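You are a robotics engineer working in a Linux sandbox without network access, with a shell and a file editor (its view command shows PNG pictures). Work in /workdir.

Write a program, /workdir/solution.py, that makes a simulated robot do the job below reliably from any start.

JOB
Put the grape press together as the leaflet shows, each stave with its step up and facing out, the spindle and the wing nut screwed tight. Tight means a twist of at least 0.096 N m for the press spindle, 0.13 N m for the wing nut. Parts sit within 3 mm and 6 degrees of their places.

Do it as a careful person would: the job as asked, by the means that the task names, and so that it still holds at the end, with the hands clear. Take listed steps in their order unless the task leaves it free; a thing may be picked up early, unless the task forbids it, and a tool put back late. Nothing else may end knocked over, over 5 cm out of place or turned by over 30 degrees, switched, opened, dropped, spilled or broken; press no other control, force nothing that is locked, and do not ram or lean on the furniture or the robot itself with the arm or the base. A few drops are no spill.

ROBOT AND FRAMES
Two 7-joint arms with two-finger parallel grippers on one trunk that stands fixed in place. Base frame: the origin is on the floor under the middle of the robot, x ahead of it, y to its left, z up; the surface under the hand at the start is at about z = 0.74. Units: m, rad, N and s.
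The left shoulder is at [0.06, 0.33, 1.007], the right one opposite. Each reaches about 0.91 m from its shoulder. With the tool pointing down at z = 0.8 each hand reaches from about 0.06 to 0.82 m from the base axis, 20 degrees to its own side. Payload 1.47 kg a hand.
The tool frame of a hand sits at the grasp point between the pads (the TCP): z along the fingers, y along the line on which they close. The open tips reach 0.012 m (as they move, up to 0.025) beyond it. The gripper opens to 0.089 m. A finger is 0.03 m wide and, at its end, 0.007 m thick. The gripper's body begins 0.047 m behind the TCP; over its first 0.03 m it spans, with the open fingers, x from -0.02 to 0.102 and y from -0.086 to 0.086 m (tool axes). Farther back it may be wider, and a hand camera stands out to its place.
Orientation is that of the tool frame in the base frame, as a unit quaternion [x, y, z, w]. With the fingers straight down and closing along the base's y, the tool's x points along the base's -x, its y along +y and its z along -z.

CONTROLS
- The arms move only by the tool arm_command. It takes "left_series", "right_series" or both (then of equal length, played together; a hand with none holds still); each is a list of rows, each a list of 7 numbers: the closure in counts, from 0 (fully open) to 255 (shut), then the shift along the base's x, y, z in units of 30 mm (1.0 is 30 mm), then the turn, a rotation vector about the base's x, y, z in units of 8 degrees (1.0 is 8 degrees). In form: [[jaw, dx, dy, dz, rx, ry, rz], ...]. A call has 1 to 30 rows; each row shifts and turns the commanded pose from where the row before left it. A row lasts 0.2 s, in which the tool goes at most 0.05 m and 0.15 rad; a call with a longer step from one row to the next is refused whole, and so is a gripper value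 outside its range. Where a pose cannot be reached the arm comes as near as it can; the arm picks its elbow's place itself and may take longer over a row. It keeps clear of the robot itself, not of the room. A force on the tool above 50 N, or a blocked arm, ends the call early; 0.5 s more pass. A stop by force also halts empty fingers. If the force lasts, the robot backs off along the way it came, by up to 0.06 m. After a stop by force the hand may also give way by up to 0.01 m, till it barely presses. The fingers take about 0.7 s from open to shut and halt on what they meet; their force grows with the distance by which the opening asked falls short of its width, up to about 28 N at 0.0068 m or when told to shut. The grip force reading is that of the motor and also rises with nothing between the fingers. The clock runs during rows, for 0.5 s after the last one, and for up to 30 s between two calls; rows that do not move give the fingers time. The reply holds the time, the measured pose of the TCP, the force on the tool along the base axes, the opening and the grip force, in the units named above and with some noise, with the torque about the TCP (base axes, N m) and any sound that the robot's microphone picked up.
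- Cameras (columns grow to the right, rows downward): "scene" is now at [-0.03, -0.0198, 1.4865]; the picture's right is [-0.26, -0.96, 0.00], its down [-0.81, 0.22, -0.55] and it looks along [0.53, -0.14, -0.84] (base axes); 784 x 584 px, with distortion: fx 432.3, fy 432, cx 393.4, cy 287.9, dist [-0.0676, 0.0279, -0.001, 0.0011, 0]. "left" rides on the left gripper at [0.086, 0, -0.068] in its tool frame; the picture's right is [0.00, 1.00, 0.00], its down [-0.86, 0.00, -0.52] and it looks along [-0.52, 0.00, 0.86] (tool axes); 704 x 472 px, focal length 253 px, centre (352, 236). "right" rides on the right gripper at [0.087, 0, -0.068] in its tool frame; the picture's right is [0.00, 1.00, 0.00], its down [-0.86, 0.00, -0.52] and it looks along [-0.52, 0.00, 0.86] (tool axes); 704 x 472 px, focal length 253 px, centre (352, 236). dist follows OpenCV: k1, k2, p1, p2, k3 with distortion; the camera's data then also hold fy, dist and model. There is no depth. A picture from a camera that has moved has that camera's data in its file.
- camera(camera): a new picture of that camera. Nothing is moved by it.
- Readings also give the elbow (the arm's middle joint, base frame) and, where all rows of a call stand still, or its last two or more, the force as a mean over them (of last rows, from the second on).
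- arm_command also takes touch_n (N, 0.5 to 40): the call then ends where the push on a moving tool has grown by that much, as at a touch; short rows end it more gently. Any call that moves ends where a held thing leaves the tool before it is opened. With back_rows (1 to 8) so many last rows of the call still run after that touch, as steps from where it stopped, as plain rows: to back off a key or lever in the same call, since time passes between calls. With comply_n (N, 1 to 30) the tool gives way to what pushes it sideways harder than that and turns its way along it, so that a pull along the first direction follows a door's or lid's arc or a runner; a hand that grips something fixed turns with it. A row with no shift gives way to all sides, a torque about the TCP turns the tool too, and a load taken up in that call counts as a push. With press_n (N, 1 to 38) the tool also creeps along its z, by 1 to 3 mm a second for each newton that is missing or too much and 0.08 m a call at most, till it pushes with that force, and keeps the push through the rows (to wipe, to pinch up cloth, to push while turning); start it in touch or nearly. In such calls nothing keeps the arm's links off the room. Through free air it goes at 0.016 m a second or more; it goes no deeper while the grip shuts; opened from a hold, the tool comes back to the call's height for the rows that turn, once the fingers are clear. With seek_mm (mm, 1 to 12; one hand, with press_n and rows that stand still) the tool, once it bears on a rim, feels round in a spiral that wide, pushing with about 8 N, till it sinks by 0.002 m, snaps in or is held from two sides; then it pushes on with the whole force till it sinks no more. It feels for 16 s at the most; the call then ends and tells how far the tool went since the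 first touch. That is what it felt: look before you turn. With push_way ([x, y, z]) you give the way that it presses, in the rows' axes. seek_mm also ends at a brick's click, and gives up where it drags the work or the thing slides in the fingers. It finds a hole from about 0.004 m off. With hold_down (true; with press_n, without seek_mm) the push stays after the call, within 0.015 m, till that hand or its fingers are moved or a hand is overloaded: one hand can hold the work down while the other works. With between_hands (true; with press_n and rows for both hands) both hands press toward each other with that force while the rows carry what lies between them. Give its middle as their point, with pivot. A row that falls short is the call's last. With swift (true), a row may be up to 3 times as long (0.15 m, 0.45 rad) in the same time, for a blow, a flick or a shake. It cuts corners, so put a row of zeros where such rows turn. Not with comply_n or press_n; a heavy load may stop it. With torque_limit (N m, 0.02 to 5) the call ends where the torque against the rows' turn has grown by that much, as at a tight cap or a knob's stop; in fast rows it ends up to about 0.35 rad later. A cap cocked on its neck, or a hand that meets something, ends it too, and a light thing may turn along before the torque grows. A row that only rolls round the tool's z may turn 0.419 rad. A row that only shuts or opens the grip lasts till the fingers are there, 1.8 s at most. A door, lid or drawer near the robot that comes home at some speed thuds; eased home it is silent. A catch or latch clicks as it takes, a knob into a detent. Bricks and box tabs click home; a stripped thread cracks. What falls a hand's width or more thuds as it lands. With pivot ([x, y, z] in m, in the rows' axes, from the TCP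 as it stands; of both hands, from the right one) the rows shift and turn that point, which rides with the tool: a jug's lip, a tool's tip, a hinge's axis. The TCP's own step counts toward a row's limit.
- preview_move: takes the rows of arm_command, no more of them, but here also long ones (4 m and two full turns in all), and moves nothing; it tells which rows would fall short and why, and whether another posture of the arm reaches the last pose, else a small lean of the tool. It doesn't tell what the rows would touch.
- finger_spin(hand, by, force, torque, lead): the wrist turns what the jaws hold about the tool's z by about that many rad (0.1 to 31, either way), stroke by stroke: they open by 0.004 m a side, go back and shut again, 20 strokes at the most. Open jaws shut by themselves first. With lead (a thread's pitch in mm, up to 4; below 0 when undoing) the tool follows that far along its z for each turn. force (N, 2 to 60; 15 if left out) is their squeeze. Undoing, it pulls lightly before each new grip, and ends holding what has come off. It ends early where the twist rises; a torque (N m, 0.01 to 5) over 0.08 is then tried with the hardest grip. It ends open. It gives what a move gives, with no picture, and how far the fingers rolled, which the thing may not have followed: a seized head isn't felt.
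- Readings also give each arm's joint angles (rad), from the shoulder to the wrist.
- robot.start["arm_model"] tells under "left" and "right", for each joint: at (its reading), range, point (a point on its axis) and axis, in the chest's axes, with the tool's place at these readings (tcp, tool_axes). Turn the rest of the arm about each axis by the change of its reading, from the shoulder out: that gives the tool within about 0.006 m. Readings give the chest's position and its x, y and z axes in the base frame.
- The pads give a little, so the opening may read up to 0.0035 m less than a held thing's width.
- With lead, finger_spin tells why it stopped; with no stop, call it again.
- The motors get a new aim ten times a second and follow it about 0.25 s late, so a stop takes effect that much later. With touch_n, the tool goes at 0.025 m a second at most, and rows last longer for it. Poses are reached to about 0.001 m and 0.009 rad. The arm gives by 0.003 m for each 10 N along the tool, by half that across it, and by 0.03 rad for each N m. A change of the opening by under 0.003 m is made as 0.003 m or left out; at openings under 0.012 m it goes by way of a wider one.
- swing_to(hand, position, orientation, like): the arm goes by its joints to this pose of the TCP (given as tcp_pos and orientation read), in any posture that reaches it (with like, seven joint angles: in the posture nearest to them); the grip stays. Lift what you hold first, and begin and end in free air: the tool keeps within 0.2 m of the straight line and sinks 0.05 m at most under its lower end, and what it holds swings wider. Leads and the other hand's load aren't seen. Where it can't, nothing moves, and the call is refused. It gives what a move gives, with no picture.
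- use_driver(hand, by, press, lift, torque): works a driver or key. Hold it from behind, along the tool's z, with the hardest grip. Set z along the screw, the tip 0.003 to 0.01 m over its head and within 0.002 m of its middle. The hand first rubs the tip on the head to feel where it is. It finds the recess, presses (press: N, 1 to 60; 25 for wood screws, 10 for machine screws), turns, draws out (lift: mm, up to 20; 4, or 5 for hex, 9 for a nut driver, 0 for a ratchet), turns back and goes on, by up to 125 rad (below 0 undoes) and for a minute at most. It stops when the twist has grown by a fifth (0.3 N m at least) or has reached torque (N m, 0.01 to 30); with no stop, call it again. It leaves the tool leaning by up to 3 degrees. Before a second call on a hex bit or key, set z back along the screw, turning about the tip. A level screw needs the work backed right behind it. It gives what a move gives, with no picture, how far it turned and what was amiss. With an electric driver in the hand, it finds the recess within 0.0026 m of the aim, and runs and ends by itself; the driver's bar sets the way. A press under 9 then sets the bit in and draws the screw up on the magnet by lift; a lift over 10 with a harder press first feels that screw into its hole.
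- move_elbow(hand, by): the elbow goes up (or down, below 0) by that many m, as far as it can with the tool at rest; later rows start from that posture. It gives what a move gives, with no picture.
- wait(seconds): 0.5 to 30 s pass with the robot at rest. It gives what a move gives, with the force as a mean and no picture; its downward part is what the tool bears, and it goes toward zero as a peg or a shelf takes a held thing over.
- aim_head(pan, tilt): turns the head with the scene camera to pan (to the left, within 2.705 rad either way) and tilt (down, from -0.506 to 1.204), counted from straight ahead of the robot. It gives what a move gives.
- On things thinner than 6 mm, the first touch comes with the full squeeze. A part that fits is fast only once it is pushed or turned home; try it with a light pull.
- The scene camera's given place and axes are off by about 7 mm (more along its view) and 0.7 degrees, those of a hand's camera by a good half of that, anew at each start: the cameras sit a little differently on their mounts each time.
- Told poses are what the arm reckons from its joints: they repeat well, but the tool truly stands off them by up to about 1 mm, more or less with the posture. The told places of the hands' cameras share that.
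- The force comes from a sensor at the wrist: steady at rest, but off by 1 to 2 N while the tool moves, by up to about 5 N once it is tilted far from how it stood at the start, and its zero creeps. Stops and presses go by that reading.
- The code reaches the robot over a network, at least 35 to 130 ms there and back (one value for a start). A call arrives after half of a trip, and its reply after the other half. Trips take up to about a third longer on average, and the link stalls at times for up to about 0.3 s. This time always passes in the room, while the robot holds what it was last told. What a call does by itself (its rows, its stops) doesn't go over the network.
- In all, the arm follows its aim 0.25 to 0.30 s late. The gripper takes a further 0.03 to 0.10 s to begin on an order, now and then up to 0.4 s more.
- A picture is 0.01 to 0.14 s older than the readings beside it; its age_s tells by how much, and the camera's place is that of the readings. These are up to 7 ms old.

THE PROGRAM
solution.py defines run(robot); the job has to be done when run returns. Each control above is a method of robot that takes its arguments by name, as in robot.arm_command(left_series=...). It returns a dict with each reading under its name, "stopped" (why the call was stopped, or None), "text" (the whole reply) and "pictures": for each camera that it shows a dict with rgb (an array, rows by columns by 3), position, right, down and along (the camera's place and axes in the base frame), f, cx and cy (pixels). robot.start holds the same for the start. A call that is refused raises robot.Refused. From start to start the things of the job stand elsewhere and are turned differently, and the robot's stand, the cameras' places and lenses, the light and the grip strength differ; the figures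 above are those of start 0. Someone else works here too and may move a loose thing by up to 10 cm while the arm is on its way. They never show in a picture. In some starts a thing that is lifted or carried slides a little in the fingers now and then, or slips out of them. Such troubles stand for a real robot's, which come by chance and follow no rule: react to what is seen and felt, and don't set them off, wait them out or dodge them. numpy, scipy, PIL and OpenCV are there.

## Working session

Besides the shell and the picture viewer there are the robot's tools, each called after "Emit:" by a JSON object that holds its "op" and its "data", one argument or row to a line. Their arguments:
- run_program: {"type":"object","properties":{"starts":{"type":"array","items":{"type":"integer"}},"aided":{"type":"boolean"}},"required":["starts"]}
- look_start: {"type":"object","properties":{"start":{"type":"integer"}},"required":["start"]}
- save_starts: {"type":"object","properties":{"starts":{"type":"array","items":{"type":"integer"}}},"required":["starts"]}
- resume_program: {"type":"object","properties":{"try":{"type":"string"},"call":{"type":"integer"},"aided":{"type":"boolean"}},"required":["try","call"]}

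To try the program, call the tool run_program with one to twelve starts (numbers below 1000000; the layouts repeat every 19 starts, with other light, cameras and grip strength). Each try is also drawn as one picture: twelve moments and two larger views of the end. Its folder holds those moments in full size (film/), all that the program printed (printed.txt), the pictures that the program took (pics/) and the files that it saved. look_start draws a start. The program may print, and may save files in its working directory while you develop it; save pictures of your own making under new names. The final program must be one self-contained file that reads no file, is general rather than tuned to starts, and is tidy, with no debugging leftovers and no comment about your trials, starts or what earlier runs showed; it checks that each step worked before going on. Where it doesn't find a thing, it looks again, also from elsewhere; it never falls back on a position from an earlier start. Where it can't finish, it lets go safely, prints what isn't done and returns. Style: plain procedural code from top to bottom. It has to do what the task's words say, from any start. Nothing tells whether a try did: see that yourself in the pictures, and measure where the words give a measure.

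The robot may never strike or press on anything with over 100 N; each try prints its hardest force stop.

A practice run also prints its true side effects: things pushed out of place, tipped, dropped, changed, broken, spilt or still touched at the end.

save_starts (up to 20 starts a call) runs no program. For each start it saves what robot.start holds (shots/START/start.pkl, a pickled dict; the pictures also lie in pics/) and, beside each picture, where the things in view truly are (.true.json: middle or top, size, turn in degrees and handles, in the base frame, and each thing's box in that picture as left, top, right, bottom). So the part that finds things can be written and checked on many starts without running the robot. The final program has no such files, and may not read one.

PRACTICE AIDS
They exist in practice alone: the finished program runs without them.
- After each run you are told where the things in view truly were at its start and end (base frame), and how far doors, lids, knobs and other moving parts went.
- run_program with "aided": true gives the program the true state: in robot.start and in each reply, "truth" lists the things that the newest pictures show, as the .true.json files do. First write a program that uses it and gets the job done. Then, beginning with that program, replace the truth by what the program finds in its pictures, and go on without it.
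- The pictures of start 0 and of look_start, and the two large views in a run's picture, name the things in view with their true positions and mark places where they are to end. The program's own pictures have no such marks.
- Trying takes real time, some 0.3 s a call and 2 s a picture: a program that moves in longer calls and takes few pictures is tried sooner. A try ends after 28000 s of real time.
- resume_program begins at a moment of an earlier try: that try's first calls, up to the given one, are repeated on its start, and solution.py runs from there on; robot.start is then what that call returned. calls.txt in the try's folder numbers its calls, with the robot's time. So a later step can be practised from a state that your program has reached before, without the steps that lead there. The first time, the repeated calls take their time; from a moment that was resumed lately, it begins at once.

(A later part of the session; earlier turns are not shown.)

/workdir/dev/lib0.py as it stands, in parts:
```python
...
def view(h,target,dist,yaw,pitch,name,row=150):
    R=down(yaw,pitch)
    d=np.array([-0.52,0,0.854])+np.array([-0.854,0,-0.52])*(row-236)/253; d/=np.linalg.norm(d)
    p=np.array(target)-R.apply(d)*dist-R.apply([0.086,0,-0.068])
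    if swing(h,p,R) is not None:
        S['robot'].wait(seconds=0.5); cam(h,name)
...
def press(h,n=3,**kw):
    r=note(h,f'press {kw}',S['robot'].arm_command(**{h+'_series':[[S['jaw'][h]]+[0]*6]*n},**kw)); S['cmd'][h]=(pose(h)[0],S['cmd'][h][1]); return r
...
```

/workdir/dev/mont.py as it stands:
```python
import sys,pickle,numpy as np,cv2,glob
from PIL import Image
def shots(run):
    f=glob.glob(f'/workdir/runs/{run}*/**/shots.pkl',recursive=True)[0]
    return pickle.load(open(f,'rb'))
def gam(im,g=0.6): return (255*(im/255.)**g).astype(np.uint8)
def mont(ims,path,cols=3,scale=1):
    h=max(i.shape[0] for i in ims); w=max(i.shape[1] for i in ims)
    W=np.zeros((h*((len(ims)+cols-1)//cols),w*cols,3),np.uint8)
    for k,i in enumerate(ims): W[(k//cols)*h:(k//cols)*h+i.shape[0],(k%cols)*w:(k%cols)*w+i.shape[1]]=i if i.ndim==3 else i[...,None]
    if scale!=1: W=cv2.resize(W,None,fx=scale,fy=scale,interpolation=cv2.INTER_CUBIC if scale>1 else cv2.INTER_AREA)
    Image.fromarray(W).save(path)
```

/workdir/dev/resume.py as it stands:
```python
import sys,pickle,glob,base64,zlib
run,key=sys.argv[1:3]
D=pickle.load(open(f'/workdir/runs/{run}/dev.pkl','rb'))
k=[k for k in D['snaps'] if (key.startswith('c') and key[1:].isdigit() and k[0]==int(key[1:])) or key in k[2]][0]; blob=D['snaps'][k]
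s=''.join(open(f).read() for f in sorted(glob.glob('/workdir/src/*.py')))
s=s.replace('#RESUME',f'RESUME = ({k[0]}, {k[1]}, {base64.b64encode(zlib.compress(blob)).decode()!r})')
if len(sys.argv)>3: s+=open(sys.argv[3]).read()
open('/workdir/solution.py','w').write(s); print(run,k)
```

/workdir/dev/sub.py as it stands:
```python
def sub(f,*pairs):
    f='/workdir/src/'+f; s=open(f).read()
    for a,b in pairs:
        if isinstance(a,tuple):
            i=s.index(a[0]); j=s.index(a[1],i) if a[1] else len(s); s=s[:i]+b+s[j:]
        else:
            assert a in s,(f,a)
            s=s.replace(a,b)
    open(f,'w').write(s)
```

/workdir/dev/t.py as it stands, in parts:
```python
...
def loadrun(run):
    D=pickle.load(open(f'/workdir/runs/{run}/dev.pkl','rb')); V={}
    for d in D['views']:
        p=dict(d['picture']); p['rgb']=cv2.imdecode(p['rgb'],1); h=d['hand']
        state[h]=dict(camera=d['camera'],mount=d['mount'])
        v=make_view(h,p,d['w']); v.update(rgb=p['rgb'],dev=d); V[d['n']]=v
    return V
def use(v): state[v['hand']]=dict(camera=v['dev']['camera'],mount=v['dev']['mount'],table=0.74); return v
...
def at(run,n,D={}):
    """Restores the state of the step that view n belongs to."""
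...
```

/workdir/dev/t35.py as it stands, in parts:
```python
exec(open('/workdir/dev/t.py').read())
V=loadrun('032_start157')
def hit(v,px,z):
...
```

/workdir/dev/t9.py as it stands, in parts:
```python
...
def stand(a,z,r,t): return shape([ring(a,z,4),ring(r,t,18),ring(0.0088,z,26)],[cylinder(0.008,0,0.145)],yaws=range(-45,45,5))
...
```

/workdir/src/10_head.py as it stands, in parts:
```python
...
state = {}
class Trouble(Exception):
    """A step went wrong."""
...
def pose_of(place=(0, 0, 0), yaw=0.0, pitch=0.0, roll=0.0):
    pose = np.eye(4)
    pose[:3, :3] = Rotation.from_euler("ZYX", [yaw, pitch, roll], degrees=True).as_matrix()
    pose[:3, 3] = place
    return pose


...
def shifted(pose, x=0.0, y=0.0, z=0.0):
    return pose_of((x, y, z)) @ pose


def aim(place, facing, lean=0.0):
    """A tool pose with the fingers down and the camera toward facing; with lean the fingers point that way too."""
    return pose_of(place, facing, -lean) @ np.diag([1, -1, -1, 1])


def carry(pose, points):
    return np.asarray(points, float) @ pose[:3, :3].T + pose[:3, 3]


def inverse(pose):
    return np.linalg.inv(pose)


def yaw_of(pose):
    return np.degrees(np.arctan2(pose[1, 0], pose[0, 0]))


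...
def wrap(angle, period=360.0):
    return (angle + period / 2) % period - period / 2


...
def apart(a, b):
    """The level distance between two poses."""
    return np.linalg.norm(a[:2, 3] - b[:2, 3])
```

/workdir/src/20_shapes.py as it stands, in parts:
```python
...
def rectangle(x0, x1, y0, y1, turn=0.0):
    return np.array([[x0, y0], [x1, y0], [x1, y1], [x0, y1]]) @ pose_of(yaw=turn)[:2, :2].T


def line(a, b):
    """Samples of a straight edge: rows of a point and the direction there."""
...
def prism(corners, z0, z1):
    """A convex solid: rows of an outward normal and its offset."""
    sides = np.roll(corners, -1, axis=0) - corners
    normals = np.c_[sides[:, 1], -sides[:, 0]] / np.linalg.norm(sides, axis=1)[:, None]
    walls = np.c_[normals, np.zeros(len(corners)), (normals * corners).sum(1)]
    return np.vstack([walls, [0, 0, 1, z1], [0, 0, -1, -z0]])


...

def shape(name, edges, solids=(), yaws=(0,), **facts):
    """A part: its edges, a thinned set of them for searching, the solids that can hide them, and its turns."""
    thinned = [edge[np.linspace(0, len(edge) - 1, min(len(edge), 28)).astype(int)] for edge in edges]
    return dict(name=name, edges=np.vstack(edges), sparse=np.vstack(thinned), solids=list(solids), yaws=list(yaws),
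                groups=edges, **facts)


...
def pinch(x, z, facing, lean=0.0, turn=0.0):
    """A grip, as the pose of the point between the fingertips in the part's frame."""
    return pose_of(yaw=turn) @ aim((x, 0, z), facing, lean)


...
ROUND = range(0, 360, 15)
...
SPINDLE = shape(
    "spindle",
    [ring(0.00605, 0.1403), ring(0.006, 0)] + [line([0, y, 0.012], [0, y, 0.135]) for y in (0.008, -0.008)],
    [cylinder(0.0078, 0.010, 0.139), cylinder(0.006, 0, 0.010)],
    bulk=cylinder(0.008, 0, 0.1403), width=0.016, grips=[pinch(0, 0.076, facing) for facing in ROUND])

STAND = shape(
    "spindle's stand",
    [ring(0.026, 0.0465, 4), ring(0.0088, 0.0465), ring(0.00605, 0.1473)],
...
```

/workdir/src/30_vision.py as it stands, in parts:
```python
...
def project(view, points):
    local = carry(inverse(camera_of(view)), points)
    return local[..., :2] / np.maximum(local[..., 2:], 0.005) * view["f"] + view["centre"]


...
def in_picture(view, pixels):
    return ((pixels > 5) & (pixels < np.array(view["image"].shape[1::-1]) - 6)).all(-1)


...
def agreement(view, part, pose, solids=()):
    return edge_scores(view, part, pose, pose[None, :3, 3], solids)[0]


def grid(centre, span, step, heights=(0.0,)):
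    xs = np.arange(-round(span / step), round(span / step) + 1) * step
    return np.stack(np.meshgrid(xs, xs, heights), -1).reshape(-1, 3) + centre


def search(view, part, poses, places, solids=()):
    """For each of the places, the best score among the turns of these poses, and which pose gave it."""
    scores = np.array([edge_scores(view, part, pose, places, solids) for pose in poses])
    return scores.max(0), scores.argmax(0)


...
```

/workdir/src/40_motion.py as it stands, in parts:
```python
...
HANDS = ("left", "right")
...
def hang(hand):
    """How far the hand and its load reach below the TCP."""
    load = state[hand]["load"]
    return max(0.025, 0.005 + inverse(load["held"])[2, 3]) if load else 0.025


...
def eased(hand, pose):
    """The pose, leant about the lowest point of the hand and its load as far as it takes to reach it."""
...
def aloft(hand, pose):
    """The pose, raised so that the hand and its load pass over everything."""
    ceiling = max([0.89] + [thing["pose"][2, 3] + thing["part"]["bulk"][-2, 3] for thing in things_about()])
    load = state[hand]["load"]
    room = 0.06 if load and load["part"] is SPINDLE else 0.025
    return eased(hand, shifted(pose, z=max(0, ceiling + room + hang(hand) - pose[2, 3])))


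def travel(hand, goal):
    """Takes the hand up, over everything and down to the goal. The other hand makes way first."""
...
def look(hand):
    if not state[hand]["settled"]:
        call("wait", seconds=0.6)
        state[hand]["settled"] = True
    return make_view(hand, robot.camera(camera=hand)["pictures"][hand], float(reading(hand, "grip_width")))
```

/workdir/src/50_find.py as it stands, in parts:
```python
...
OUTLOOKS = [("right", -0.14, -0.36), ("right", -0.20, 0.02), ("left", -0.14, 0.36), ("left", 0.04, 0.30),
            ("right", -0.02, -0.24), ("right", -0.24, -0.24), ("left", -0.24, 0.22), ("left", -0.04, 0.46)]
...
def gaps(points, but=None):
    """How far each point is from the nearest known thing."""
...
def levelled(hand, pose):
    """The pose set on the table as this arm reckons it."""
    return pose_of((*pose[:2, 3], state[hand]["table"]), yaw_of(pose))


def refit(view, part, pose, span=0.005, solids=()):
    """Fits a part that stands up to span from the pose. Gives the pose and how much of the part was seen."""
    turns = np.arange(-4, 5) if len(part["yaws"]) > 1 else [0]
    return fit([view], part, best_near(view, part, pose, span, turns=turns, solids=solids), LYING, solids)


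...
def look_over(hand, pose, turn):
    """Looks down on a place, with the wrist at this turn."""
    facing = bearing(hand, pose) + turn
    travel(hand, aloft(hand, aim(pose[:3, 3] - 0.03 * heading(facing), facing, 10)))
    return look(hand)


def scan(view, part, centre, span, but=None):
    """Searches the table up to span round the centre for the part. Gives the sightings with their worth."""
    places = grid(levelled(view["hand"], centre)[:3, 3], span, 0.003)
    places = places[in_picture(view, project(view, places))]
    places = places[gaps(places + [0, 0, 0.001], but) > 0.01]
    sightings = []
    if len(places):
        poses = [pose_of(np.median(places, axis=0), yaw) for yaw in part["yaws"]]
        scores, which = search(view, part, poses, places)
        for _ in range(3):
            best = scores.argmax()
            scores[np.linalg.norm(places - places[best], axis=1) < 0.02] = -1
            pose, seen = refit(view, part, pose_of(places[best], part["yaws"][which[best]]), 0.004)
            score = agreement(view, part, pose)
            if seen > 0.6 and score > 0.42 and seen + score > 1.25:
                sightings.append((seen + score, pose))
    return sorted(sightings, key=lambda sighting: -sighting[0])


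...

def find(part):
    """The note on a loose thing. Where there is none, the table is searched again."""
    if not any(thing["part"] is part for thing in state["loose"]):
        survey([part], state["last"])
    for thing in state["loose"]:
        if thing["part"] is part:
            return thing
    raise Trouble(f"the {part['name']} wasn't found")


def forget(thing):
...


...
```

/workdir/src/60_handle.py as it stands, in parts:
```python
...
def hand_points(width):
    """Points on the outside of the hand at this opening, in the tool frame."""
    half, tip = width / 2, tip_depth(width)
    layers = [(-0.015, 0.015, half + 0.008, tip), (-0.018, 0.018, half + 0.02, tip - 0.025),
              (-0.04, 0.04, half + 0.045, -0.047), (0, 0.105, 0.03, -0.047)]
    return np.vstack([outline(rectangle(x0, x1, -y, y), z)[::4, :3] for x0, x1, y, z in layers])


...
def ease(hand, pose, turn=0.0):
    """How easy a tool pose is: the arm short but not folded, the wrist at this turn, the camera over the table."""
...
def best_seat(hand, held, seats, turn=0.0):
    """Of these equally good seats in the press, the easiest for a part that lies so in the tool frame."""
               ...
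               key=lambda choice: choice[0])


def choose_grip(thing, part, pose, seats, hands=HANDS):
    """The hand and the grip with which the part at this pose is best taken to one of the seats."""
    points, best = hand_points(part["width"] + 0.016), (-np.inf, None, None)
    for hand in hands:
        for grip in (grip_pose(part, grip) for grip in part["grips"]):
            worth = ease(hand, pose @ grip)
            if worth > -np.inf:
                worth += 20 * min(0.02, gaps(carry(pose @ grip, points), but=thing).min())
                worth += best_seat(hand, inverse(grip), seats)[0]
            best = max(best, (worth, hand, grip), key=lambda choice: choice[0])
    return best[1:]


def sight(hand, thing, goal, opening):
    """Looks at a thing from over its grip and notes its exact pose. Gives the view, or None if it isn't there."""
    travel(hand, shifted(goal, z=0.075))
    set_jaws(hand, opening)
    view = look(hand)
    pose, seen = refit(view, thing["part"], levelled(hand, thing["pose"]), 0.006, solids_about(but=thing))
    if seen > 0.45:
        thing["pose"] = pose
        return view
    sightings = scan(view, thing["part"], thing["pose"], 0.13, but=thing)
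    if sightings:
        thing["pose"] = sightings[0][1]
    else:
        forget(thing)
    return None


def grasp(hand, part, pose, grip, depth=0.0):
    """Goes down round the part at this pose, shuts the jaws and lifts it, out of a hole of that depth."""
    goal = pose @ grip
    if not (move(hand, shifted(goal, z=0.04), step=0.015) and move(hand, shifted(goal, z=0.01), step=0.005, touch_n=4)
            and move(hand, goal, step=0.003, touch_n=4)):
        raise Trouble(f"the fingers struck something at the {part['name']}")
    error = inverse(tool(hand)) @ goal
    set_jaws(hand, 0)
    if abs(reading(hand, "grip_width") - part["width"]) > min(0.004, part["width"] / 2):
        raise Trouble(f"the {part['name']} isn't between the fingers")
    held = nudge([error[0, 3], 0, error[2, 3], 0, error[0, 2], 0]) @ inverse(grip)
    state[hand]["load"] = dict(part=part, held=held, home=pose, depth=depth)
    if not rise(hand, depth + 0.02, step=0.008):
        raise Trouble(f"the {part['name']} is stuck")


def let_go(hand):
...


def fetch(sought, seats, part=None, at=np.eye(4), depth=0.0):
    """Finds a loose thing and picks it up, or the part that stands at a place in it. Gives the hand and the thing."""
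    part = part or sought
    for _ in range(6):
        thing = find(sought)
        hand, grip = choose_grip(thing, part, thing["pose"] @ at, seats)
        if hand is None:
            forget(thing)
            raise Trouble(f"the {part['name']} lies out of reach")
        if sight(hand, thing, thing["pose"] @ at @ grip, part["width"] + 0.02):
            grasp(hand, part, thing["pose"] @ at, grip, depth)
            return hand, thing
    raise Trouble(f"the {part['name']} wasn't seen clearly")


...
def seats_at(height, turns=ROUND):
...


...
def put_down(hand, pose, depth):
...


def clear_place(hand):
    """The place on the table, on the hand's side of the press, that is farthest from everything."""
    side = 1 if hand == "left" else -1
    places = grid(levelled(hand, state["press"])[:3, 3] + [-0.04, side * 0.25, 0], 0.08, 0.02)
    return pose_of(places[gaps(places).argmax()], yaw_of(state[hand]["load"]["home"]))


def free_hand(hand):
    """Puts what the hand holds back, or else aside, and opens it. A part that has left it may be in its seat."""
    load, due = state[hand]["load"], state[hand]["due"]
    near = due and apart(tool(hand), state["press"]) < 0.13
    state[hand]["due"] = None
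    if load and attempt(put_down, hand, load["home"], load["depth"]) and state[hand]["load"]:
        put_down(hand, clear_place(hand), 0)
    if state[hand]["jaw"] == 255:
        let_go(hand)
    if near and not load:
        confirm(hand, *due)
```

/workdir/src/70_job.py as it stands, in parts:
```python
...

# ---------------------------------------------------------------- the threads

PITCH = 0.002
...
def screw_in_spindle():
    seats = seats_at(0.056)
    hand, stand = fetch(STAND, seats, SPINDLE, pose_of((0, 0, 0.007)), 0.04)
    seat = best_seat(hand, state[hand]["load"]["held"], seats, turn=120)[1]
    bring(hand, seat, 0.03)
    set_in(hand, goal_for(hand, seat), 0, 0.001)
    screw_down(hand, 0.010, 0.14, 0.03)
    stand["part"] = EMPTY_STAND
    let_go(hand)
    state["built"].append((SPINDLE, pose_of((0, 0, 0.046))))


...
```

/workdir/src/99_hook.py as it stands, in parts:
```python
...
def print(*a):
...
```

```bash
cd /workdir; cat > dev/t36.py <<'E'
exec(open('/workdir/dev/t.py').read())
def mk(k):
    e=[line([-0.06, y, 0.008], [0.068, y, 0.008]) for y in (0.008, -0.008)]
    e+=[np.vstack([line([-0.071, y, 0.008], [-0.059, y, 0.008]) for y in (0.006, -0.006)]+[line([x, -0.006, z], [x, 0.006, z]) for x, z in ((-0.07, 0.008),(-0.04,0.015), (0.07, 0.008))])]*k
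    F=shape('fallen spindle',e,yaws=range(0,360,3),bulk=prism(rectangle(-0.07,0.07,-0.008,0.008),0,0.016))
    anti=np.array([[end*x,y,0.008,0,1,0] for end in (1,-1) for y in (0.008,-0.008) for x in np.linspace(0.078,0.1,8)])
    n=len(F['sparse']); F['sparse']=np.vstack([F['sparse'],anti]); F['gain']=len(F['sparse'])/n
    return F
_es=edge_scores
def edge_scores(view,part,*a): return _es(view,part,*a)*part.get('gain',1)
V=loadrun('032_start157'); 
for k in (1,2):
  F=mk(k)
  for n in V:
    at('031_start157',453); v=use(V[n]); true=pose_of((0.5628,-0.286,0.74),83.8)
    out=[]
    for t in (0,180):
        p,q=refit(v,F,true@pose_of(yaw=t),0.006); out.append('%s %.1f q%.2f a%.2f'%((p[:2,3]*1e3),yaw_of(p),q,agreement(v,F,p)))
    t=time.time(); s=scan(v,F,v['tool'],0.42)
    print(k,n,out,[('%.2f'%w,p[:2,3]*1e3,round(yaw_of(p))) for w,p in s],'%.1fs'%(time.time()-t))
E
python3 dev/t36.py
```

```text
1 455 ['[ 561.81 -283.74] 82.9 q0.81 a0.67', '[ 561.81 -283.6 ] -97.0 q0.81 a0.65'] [('1.47', array([ 561.79, -283.74]), 83)] 11.5s
1 458 ['[ 564.16 -281.06] 82.8 q0.85 a0.56', '[ 564.05 -282.01] -97.1 q0.80 a0.50'] [('1.50', array([ 211.59, -244.02]), 90), ('1.43', array([ 565.12, -273.2 ]), 83), ('1.31', array([211.61,  11.06]), -91)] 9.5s
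1 461 ['[ 561.85 -285.  ] 82.2 q0.70 a0.62', '[ 562.32 -284.63] -97.3 q0.69 a0.61'] [('1.32', array([ 562.32, -284.63]), -97)] 12.5s
1 464 ['[ 561.73 -286.33] 83.0 q0.96 a0.84', '[ 561.95 -284.62] -97.0 q0.89 a0.72'] [('1.80', array([ 561.73, -286.35]), 83)] 8.8s
1 467 ['[ 561.99 -286.57] 83.1 q0.94 a0.75', '[ 561.97 -286.84] -96.9 q0.88 a0.71'] [('1.51', array([ 560.88, -295.68]), -97)] 9.3s
1 470 ['[ 562.25 -284.95] 83.0 q0.92 a0.83', '[ 562.26 -284.81] -97.1 q0.90 a0.79'] [('1.68', array([ 562.25, -284.82]), -97)] 8.7s
2 455 ['[ 561.79 -283.74] 82.9 q0.82 a0.59', '[ 561.77 -283.56] -96.9 q0.82 a0.57'] [('1.40', array([ 561.8 , -283.74]), 83)] 13.9s
2 458 ['[ 564.16 -280.78] 82.8 q0.82 a0.45', '[ 564.1  -281.76] -97.1 q0.76 a0.35'] [('1.35', array([ 211.58, -243.84]), 90), ('1.31', array([ 565.14, -273.19]), 83), ('1.30', array([ 211.42, -228.24]), 91)] 11.1s
2 461 ['[ 561.66 -284.86] 81.9 q0.70 a0.53', '[ 562.23 -284.53] -97.7 q0.69 a0.53'] [] 15.1s
2 464 ['[ 561.72 -286.35] 83.0 q0.95 a0.79', '[ 561.96 -284.63] -97.0 q0.85 a0.63'] [('1.73', array([ 561.71, -286.35]), 83)] 10.6s
2 467 ['[ 562.02 -286.47] 83.1 q0.88 a0.66', '[ 561.98 -286.8 ] -96.9 q0.84 a0.63'] [('1.44', array([ 560.89, -295.66]), -97)] 10.8s
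2 470 ['[ 562.25 -285.01] 83.0 q0.89 a0.74', '[ 562.26 -284.83] -97.0 q0.86 a0.71'] [('1.55', array([ 562.27, -284.84]), -97)] 10.1s
```

```bash
cd /workdir; cat > dev/t37.py <<'E'
exec(open('/workdir/dev/t.py').read())
T=np.zeros((32,160),np.float32); T[8:24,20:150]=T[10:22,10:20]=1; T=cv2.GaussianBlur(T,(0,0),1)
def bars(view,centre,span,yaws=range(0,360,3)):
    out=[]; g=view['image'].mean(2); G=grid([0,0,0.008],span,0.001); n=int(len(G)**0.5)
    for yaw in yaws:
        fr=pose_of((*centre[:2,3],0.74),yaw); px=project(view,carry(fr,G)).astype(np.float32).reshape(n,n,2)
        m=cv2.remap(g,px[...,0],px[...,1],cv2.INTER_LINEAR)
        s=cv2.matchTemplate(m,T,cv2.TM_CCOEFF_NORMED); _,b,_,(i,j)=cv2.minMaxLoc(s)
        out.append((b,fr@pose_of((-span+(i+79.5)*1e-3,-span+(j+15.5)*1e-3,0))))
    return sorted(out,key=lambda o:-o[0])
def rough(view,pose):
    px=project(view,carry(pose,[[x,y,0.015] for y in (-0.002,0,0.002) for x in np.arange(-0.057,-0.043,0.0005)])).astype(np.float32).reshape(3,-1,2)
    return abs(np.diff(cv2.remap(view['image'],px[...,0],px[...,1],cv2.INTER_CUBIC),axis=1)).mean()
V=loadrun('032_start157'); true=pose_of((0.562,-0.286,0.74),83)
for n in V:
    v=use(V[n]); t=time.time(); o=bars(v,v['tool'],0.4)
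    other=[x for x in o if apart(x[1],true)>0.06][0]; flip=[x for x in o if abs(wrap(yaw_of(x[1])-83))>150][0]
    print(n,[('%.2f'%b,p[:2,3]*1e3,round(yaw_of(p))) for b,p in (o[0],flip,other)],'rough %.1f %.1f'%(rough(v,true),rough(v,true@pose_of(yaw=180))),'%.1fs'%(time.time()-t))
E
python3 dev/t37.py
```

```text
455 [('1.00', array([ 776.17, -606.3 ]), -129), ('1.00', array([ 783.18, -578.88]), -126), ('1.00', array([ 776.17, -606.3 ]), -129)] rough 1.0 4.1 5.8s
458 [('1.00', array([ 673.4 , -376.93]), -150), ('1.00', array([807.03,  19.57]), -111), ('1.00', array([ 673.4 , -376.93]), -150)] rough 0.4 3.4 5.6s
461 [('1.00', array([ -21.12, -450.96]), 63), ('1.00', array([ 820.99, -168.22]), -93), ('1.00', array([ -21.12, -450.96]), 63)] rough 0.9 1.9 5.7s
464 [('1.00', array([ 792.58, -168.05]), 0), ('1.00', array([ 885.2 , -268.14]), -123), ('1.00', array([ 792.58, -168.05]), 0)] rough 0.5 7.4 5.6s
467 [('1.00', array([ 669.08, -118.33]), 0), ('1.00', array([ 938.  , -271.11]), -96), ('1.00', array([ 669.08, -118.33]), 0)] rough 0.8 5.1 5.7s
470 [('1.00', array([ 352.69, -595.99]), 132), ('1.00', array([ 598.44, -628.93]), -126), ('1.00', array([ 352.69, -595.99]), 132)] rough 1.3 4.5 5.8s
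```

```bash
cd /workdir; cat > /tmp/e.py <<'E'
exec(open('/workdir/dev/sub.py').read())
sub('20_shapes.py',
('''def shape(name, edges, solids=(), yaws=(0,), **facts):
    """A part: its edges, a thinned set of them for searching, the solids that can hide them, and its turns."""
    thinned = [edge[np.linspace(0, len(edge) - 1, min(len(edge), 28)).astype(int)] for edge in edges]
''','''def shape(name, edges, solids=(), yaws=(0,), blanks=(), **facts):
    """A part: its edges, a thinned set of them for searching, the solids that can hide them, and its turns.

    Blanks are lines beside the part along which an edge speaks against it, so the search takes them crosswise.
    """
    thinned = [edge[np.linspace(0, len(edge) - 1, min(len(edge), 28)).astype(int)] for edge in edges]
    thinned += [np.c_[blank[:, :3], np.cross(blank[:, 3:], (0, 0, 1))] for blank in blanks]
'''),
('''STAND = shape(
    "spindle's stand",''','''FALLEN_SPINDLE = shape(
    "fallen spindle",
    [line([-0.06, y, 0.008], [0.068, y, 0.008]) for y in (0.008, -0.008)]
    + [np.vstack([line([-0.071, y, 0.008], [-0.059, y, 0.008]) for y in (0.006, -0.006)]
                 + [line([x, -0.006, 0.008], [x, 0.006, 0.008]) for x in (-0.07, 0.07)])],
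    blanks=[line([0.078 * end, y, 0.008], [0.098 * end, y, 0.008]) for end in (1, -1) for y in (0.008, -0.008)],
    yaws=range(0, 180, 3), width=0.016,
    grips=[pinch(x, 0.003, facing) for x in (0, -0.022, 0.022, -0.044, 0.044) for facing in (0, 180)])

STAND = shape(
    "spindle's stand",'''))
sub('50_find.py',
(('def scan(', 'def find(part)'),'''def candidates(view, part, centre, span, but=None):
    """The likeliest places of the part on the table, up to span round the centre, and how much of it is seen there."""
    places = grid(levelled(view["hand"], centre)[:3, 3], span, 0.003)
    places = places[in_picture(view, project(view, places))]
    places = places[gaps(places + [0, 0, 0.001], but) > 0.01]
    if len(places):
        poses = [pose_of(np.median(places, axis=0), yaw) for yaw in part["yaws"]]
        scores, which = search(view, part, poses, places)
        for _ in range(3):
            best = scores.argmax()
            scores[np.linalg.norm(places - places[best], axis=1) < 0.02] = -1
            yield refit(view, part, pose_of(places[best], part["yaws"][which[best]]), 0.004)


def scan(view, part, centre, span, but=None):
    """The sightings of the part up to span round the centre, with their worth, best first."""
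    sightings = []
    for pose, seen in candidates(view, part, centre, span, but):
        score = agreement(view, part, pose)
        if seen > 0.6 and score > 0.42 and seen + score > 1.25:
            sightings.append((seen + score, pose))
    return sorted(sightings, key=lambda sighting: -sighting[0])


def overviews(first):
    """Views of the table from one outlook after the other, beginning with this hand."""
    for hand, x, y in sorted(OUTLOOKS, key=lambda outlook: outlook[0] != first):
        place = state["press"][:3, 3] + [x, y, 0.31]
        ahead = max(0, 0.37 - place[0])
        travel(hand, aim(place + [ahead, 0, 0], 0, 25 - 140 * ahead))
        yield look(hand)


def survey(parts, first):
    """Looks over the table till these parts are seen clearly, and notes where they are."""
    doubtful = [dict(part=part, worth=0.0) for part in parts]
    for view in overviews(first):
        for thing in doubtful:
            for worth, pose in scan(view, thing["part"], view["tool"], 0.42, but=thing)[:1]:
                if not thing["worth"]:
                    state["loose"].append(thing)
                if worth > thing["worth"]:
                    thing.update(worth=worth, pose=pose)
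        doubtful = [thing for thing in doubtful if thing["worth"] < 1.4]
        if not doubtful:
            return


'''))
sub('60_handle.py',
('''              (-0.04, 0.04, half + 0.045, -0.047), (0, 0.105, 0.03, -0.047)]''',
 '''              (-0.04, 0.04, half + 0.045, -0.047), (0, 0.105, 0.03, -0.047), (-0.05, 0.05, 0.06, -0.12)]'''),
(('def choose_grip(','def sight('),'''def room(pose, points, but=None):
    """What the room round these points of a thing at this pose is worth, on the scale of ease."""
    return 20 * min(0.02, gaps(carry(pose, points), but).min())


def choose_grip(thing, part, pose, seats):
    """The hand and the grip with which the part at this pose is best taken to one of the seats."""
    points, best = hand_points(part["width"] + 0.016), (-np.inf, None, None)
    for hand in HANDS:
        for grip in (grip_pose(part, grip) for grip in part["grips"]):
            worth = ease(hand, pose @ grip)
            if worth > -np.inf:
                worth += room(pose @ grip, points, but=thing) + best_seat(hand, inverse(grip), seats)[0]
            best = max(best, (worth, hand, grip), key=lambda choice: choice[0])
    if best[1] is None:
        forget(thing)
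        raise Trouble(f"the {part['name']} lies out of reach")
    return best[1:]


'''),
('''        if hand is None:
            forget(thing)
            raise Trouble(f"the {part['name']} lies out of reach")
        if sight''','''        if sight'''),
(('def clear_place(','def free_hand('),'''def side_places(hand, step):
    """Places on the table on the hand's side of the press."""
    side = 1 if hand == "left" else -1
    return grid(levelled(hand, state["press"])[:3, 3] + [-0.04, side * 0.25, 0], 0.08, step)


'''),
('''        put_down(hand, clear_place(hand), 0)
''','''        places = side_places(hand, 0.02)
        put_down(hand, pose_of(places[gaps(places).argmax()], yaw_of(load["home"])), 0)
'''))
sub('40_motion.py',
('''    room = 0.06 if load and load["part"] is SPINDLE else 0.025
    return eased(hand, shifted(pose, z=max(0, ceiling + room + hang(hand) - pose[2, 3])))''',
'''    margin = 0.06 if load and load["part"] is SPINDLE else 0.025
    return eased(hand, shifted(pose, z=max(0, ceiling + margin + hang(hand) - pose[2, 3])))'''))
sub('70_job.py',
('''# ---------------------------------------------------------------- the threads
''','''# ---------------------------------------------------------------- a spindle that has fallen

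IN_STAND = pose_of((0, 0, 0.007))
LIE = pose_of((-0.07, 0, 0.008), pitch=90)
RAISING_GRIP = grip_pose(FALLEN_SPINDLE, pinch(0, 0.0135, 180, 50))


def roughness(view, pose):
    """How much the picture varies along the smooth shank of a spindle that lies so."""
    shank = [[[x, y, 0.015] for x in np.arange(-0.057, -0.043, 0.0005)] for y in (-0.002, 0, 0.002)]
    pixels = project(view, carry(pose, shank)).astype(np.float32)
    return abs(np.diff(cv2.remap(view["image"], pixels, None, cv2.INTER_CUBIC), axis=1)).mean()


def find_fallen_spindle():
    """The spindle's pose on the table. Its thread tells it from other lines, and its top from its foot."""
    for overview in overviews("right"):
        for pose, seen in candidates(overview, FALLEN_SPINDLE, overview["tool"], 0.42):
            if seen > 0.6 and pose[0, 3] > state["press"][0, 3] - 0.23:
                view = look_over(overview["hand"], pose, 0)
                ways = [refit(view, FALLEN_SPINDLE, pose @ pose_of(yaw=turn), 0.015) for turn in (0, 180)]
                pose, seen = min(ways, key=lambda way: roughness(view, way[0]))
                if seen > 0.6 and roughness(view, pose @ pose_of(yaw=180)) > 1.7 * roughness(view, pose):
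                    return pose
    raise Trouble("the spindle wasn't found")


def take_fallen_spindle(hand, thing, grip):
    if not sight(hand, thing, thing["pose"] @ grip, 0.028):
        raise Trouble("the spindle has rolled away")
    grasp(hand, FALLEN_SPINDLE, thing["pose"], grip)


def raise_spindle():
    """Lays a fallen spindle in a clear place, takes it anew with leaning fingers and puts it back in its stand."""
    thing = dict(part=FALLEN_SPINDLE, pose=find_fallen_spindle())
    hand, grip = choose_grip(thing, FALLEN_SPINDLE, thing["pose"], seats_at(0))
    take_fallen_spindle(hand, thing, grip)
    points = np.vstack([FALLEN_SPINDLE["sparse"][:, :3], carry(RAISING_GRIP, hand_points(0.028))])
    thing["pose"] = max((pose_of(place, turn) for place in side_places(hand, 0.04) for turn in ROUND), key=lambda spot:
                        ease(hand, spot @ grip) + ease("right", spot @ RAISING_GRIP) + room(spot, points))
    put_down(hand, thing["pose"], 0)
    let_go(hand)
    take_fallen_spindle("right", thing, RAISING_GRIP)
    load = state["right"]["load"]
    seats = [inverse(state["press"]) @ find(STAND)["pose"] @ IN_STAND @ turn for turn in seats_at(0)]
    load.update(part=SPINDLE, held=load["held"] @ LIE)
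    put_down("right", state["press"] @ best_seat("right", load["held"], seats)[1], 0.03)
    let_go("right")


# ---------------------------------------------------------------- the threads
'''),
('''SPINDLE, pose_of((0, 0, 0.007)), 0.04)''','''SPINDLE, IN_STAND, 0.04)'''))
E
python3 /tmp/e.py; cat > dev/t36.py <<'E'
exec(open('/workdir/dev/t.py').read())
V=loadrun('032_start157'); F=FALLEN_SPINDLE
for n in V:
    at('031_start157',453); v=use(V[n]); t=time.time()
    for p,q in candidates(v,F,v['tool'],0.42):
        ways=[refit(v,F,p@pose_of(yaw=t),0.015) for t in (0,180)]; p2,q2=min(ways,key=lambda w:roughness(v,w[0]))
        print(n,p[:2,3]*1e3,round(yaw_of(p)),'q%.2f a%.2f'%(q,agreement(v,F,p)),'->',p2[:2,3]*1e3,round(yaw_of(p2)),'q%.2f r %.1f %.1f'%(q2,roughness(v,p2),roughness(v,p2@pose_of(yaw=180))))
E
python3 dev/t36.py
```

```text
455 [ 561.83 -283.64] 83 q0.81 a0.51 -> [ 561.82 -283.61] 83 q0.80 r 1.2 4.4
455 [ -14.79 -550.24] 5 q0.00 a0.47 -> [ -15.79 -550.24] -175 q0.00 r 0.5 0.6
455 [ 136.08 -641.94] 23 q0.23 a0.43 -> [ 133.78 -643.77] -158 q0.20 r 0.2 0.6
458 [ 564.44 -278.74] 83 q0.81 a0.45 -> [ 564.24 -280.21] 83 q0.82 r 2.7 3.0
458 [ 211.55 -238.31] 90 q0.95 a0.43 -> [ 211.59 -240.33] -89 q0.90 r 0.3 0.5
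458 [  33.03 -333.49] 22 q0.00 a0.39 -> [  33.03 -334.49] -158 q0.00 r 0.2 0.4
461 [ 562.11 -284.71] 82 q0.66 a0.46 -> [ 561.88 -284.66] 82 q0.71 r 1.2 1.9
461 [ 302.   -779.61] 180 q0.67 a0.37 -> [ 302.07 -779.35] 179 q0.66 r 0.4 0.5
461 [ 160.98 -652.23] 41 q0.00 a0.42 -> [ 159.98 -652.23] -139 q0.00 r 0.7 1.0
464 [313.96  18.09] 132 q0.20 a0.56 -> [314.29  14.53] -48 q0.13 r 0.4 7.0
464 [ 562.03 -283.95] 83 q0.95 a0.54 -> [ 561.69 -286.47] 83 q0.95 r 0.4 8.1
464 [294.08  39.45] 132 q0.00 a0.44 -> [305.08  27.45] 132 q0.00 r 0.6 3.5
467 [ 621.58 -635.83] 120 q0.00 a0.50 -> [ 621.58 -635.83] 120 q0.00 r 0.4 0.9
467 [ 499.58 -666.83] 80 q0.00 a0.47 -> [ 499.58 -671.83] -99 q0.00 r 0.4 1.8
467 [ 562.14 -285.22] 83 q0.92 a0.55 -> [ 562.14 -285.09] 83 q0.94 r 0.8 5.8
470 [ 562.25 -284.95] 83 q0.94 a0.57 -> [ 562.22 -285.08] 83 q0.95 r 1.4 4.4
470 [378.3   60.28] 116 q0.00 a0.47 -> [378.3   59.28] -64 q0.00 r 0.4 6.7
470 [475.3  100.28] 103 q0.00 a0.40 -> [475.3  101.28] -78 q0.00 r 0.3 1.5
```

```bash
cd /workdir; cat > /tmp/e.py <<'E'
exec(open('/workdir/dev/sub.py').read())
sub('70_job.py',
(('def find_fallen_spindle(','# ---------------------------------------------------------------- the threads'),'''def find_fallen_spindle(first):
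    """The spindle's pose on the table. Its thread tells it from other lines, and its top from its foot."""
    for overview in overviews(first):
        centre = pose_of((state["press"][0, 3] - 0.02, overview["tool"][1, 3], 0))
        for pose, seen in candidates(overview, FALLEN_SPINDLE, centre, 0.21):
            if seen > 0.6:
                view = look_over(overview["hand"], pose, 0)
                ways = [refit(view, FALLEN_SPINDLE, pose @ pose_of(yaw=turn), 0.015) for turn in (0, 180)]
                pose, seen = min(ways, key=lambda way: roughness(view, way[0]))
                if seen > 0.6 and roughness(view, pose @ pose_of(yaw=180)) > 1.7 * roughness(view, pose):
                    return pose
    raise Trouble("the spindle wasn't found")


def take_fallen_spindle(hand, pose, grip):
    thing = dict(part=FALLEN_SPINDLE, pose=pose)
    if not sight(hand, thing, pose @ grip, 0.028):
        raise Trouble("the spindle has rolled away")
    grasp(hand, FALLEN_SPINDLE, thing["pose"], grip)


def raise_spindle(hand):
    """Lays a fallen spindle in a clear place. From there this hand takes it with leaning fingers to its stand."""
    pose = find_fallen_spindle(hand)
    helper, grip = choose_grip({}, FALLEN_SPINDLE, pose, seats_at(0))
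    take_fallen_spindle(helper, pose, grip)
    points = np.vstack([FALLEN_SPINDLE["sparse"][:, :3], carry(RAISING_GRIP, hand_points(0.028))])
    pose = max((pose_of(place, turn) for place in side_places(helper, 0.04) for turn in ROUND),
               key=lambda spot: ease(helper, spot @ grip) + ease(hand, spot @ RAISING_GRIP) + room(spot, points))
    put_down(helper, pose, 0)
    let_go(helper)
    take_fallen_spindle(hand, pose, RAISING_GRIP)
    load = state[hand]["load"]
    load.update(part=SPINDLE, held=load["held"] @ LIE, home=load["home"] @ LIE)
    seats = [inverse(state["press"]) @ find(STAND)["pose"] @ IN_STAND @ turn for turn in seats_at(0)]
    put_down(hand, state["press"] @ best_seat(hand, load["held"], seats)[1], 0.03)
    let_go(hand)


'''),
('''    seats = seats_at(0.056)
    hand, stand''','''    if state.pop("missed", None) is SPINDLE:
        raise_spindle(state["last"])
    seats = seats_at(0.056)
    hand, stand'''))
sub('60_handle.py',
('''        raise Trouble(f"the {part['name']} isn't between the fingers")''','''        state["missed"] = part
        raise Trouble(f"the {part['name']} isn't between the fingers")'''))
E
python3 /tmp/e.py; python3 dev/resume.py 031_start157 c452
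```

```text
031_start157 (452, 16, '16 the spindle ')
```

Emit:
{"op": "resume_program", "data": {
  "try": "031_start157",
  "call": 452
}}

```text
start 157: the program ran to its end; ended at 1402 s after 277 calls; force stops 0; side effects: none; picture: runs/033_start157/film.png
truly, at the start (base frame, m): press base middle [0.449, -0.14, 0.774], turned -90.0 degrees; drain disc middle [0.335, -0.63, 0.748], turned -147.0 degrees; pocket hoop middle [0.495, -0.39, 0.751], turned -90.0 degrees; oak stave middle [0.532, 0.268, 0.798], turned -92.0 degrees; oak stave middle [0.53, 0.218, 0.798], turned -92.0 degrees; oak stave middle [0.528, 0.168, 0.798], turned -92.0 degrees; oak stave middle [0.526, 0.118, 0.798], turned -92.0 degrees; oak stave middle [0.524, 0.068, 0.798], turned -92.0 degrees; oak stave middle [0.521, 0.018, 0.798], turned -92.0 degrees; oak stave middle [0.592, 0.266, 0.798], turned -92.0 degrees; oak stave middle [0.59, 0.216, 0.798], turned -92.0 degrees; oak stave middle [0.588, 0.166, 0.798], turned -92.0 degrees; oak stave middle [0.586, 0.116, 0.798], turned -92.0 degrees; oak stave middle [0.584, 0.066, 0.798], turned -92.0 degrees; oak stave middle [0.581, 0.016, 0.798], turned -92.0 degrees; top hoop middle [0.324, 0.099, 0.75], turned 169.0 degrees
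truly, at the end (base frame, m): press base middle [0.449, -0.14, 0.774], turned -90.0 degrees; pocket hoop middle [0.462, -0.139, 0.791], turned -90.0 degrees; oak stave middle [0.398, -0.176, 0.832], turned -60.0 degrees; oak stave middle [0.462, -0.065, 0.832], turned 180.0 degrees; oak stave middle [0.5, -0.076, 0.832], turned 150.0 degrees; oak stave middle [0.536, -0.14, 0.832], turned 90.0 degrees; oak stave middle [0.499, -0.204, 0.832], turned 30.0 degrees; oak stave middle [0.461, -0.214, 0.832], turned 0.0 degrees; oak stave middle [0.426, -0.075, 0.832], turned -150.0 degrees; oak stave middle [0.399, -0.102, 0.832], turned -121.0 degrees; oak stave middle [0.389, -0.139, 0.832], turned -90.0 degrees; oak stave middle [0.424, -0.203, 0.832], turned -30.0 degrees; oak stave middle [0.526, -0.103, 0.832], turned 120.0 degrees; oak stave middle [0.526, -0.177, 0.832], turned 60.0 degrees; top hoop middle [0.462, -0.14, 0.877], turned 92.0 degrees; pressing plate middle [0.462, -0.139, 0.824], turned -10.0 degrees
TROUBLE c460 the spindle isn't between the fingers
END calls 728 cpu 12
```

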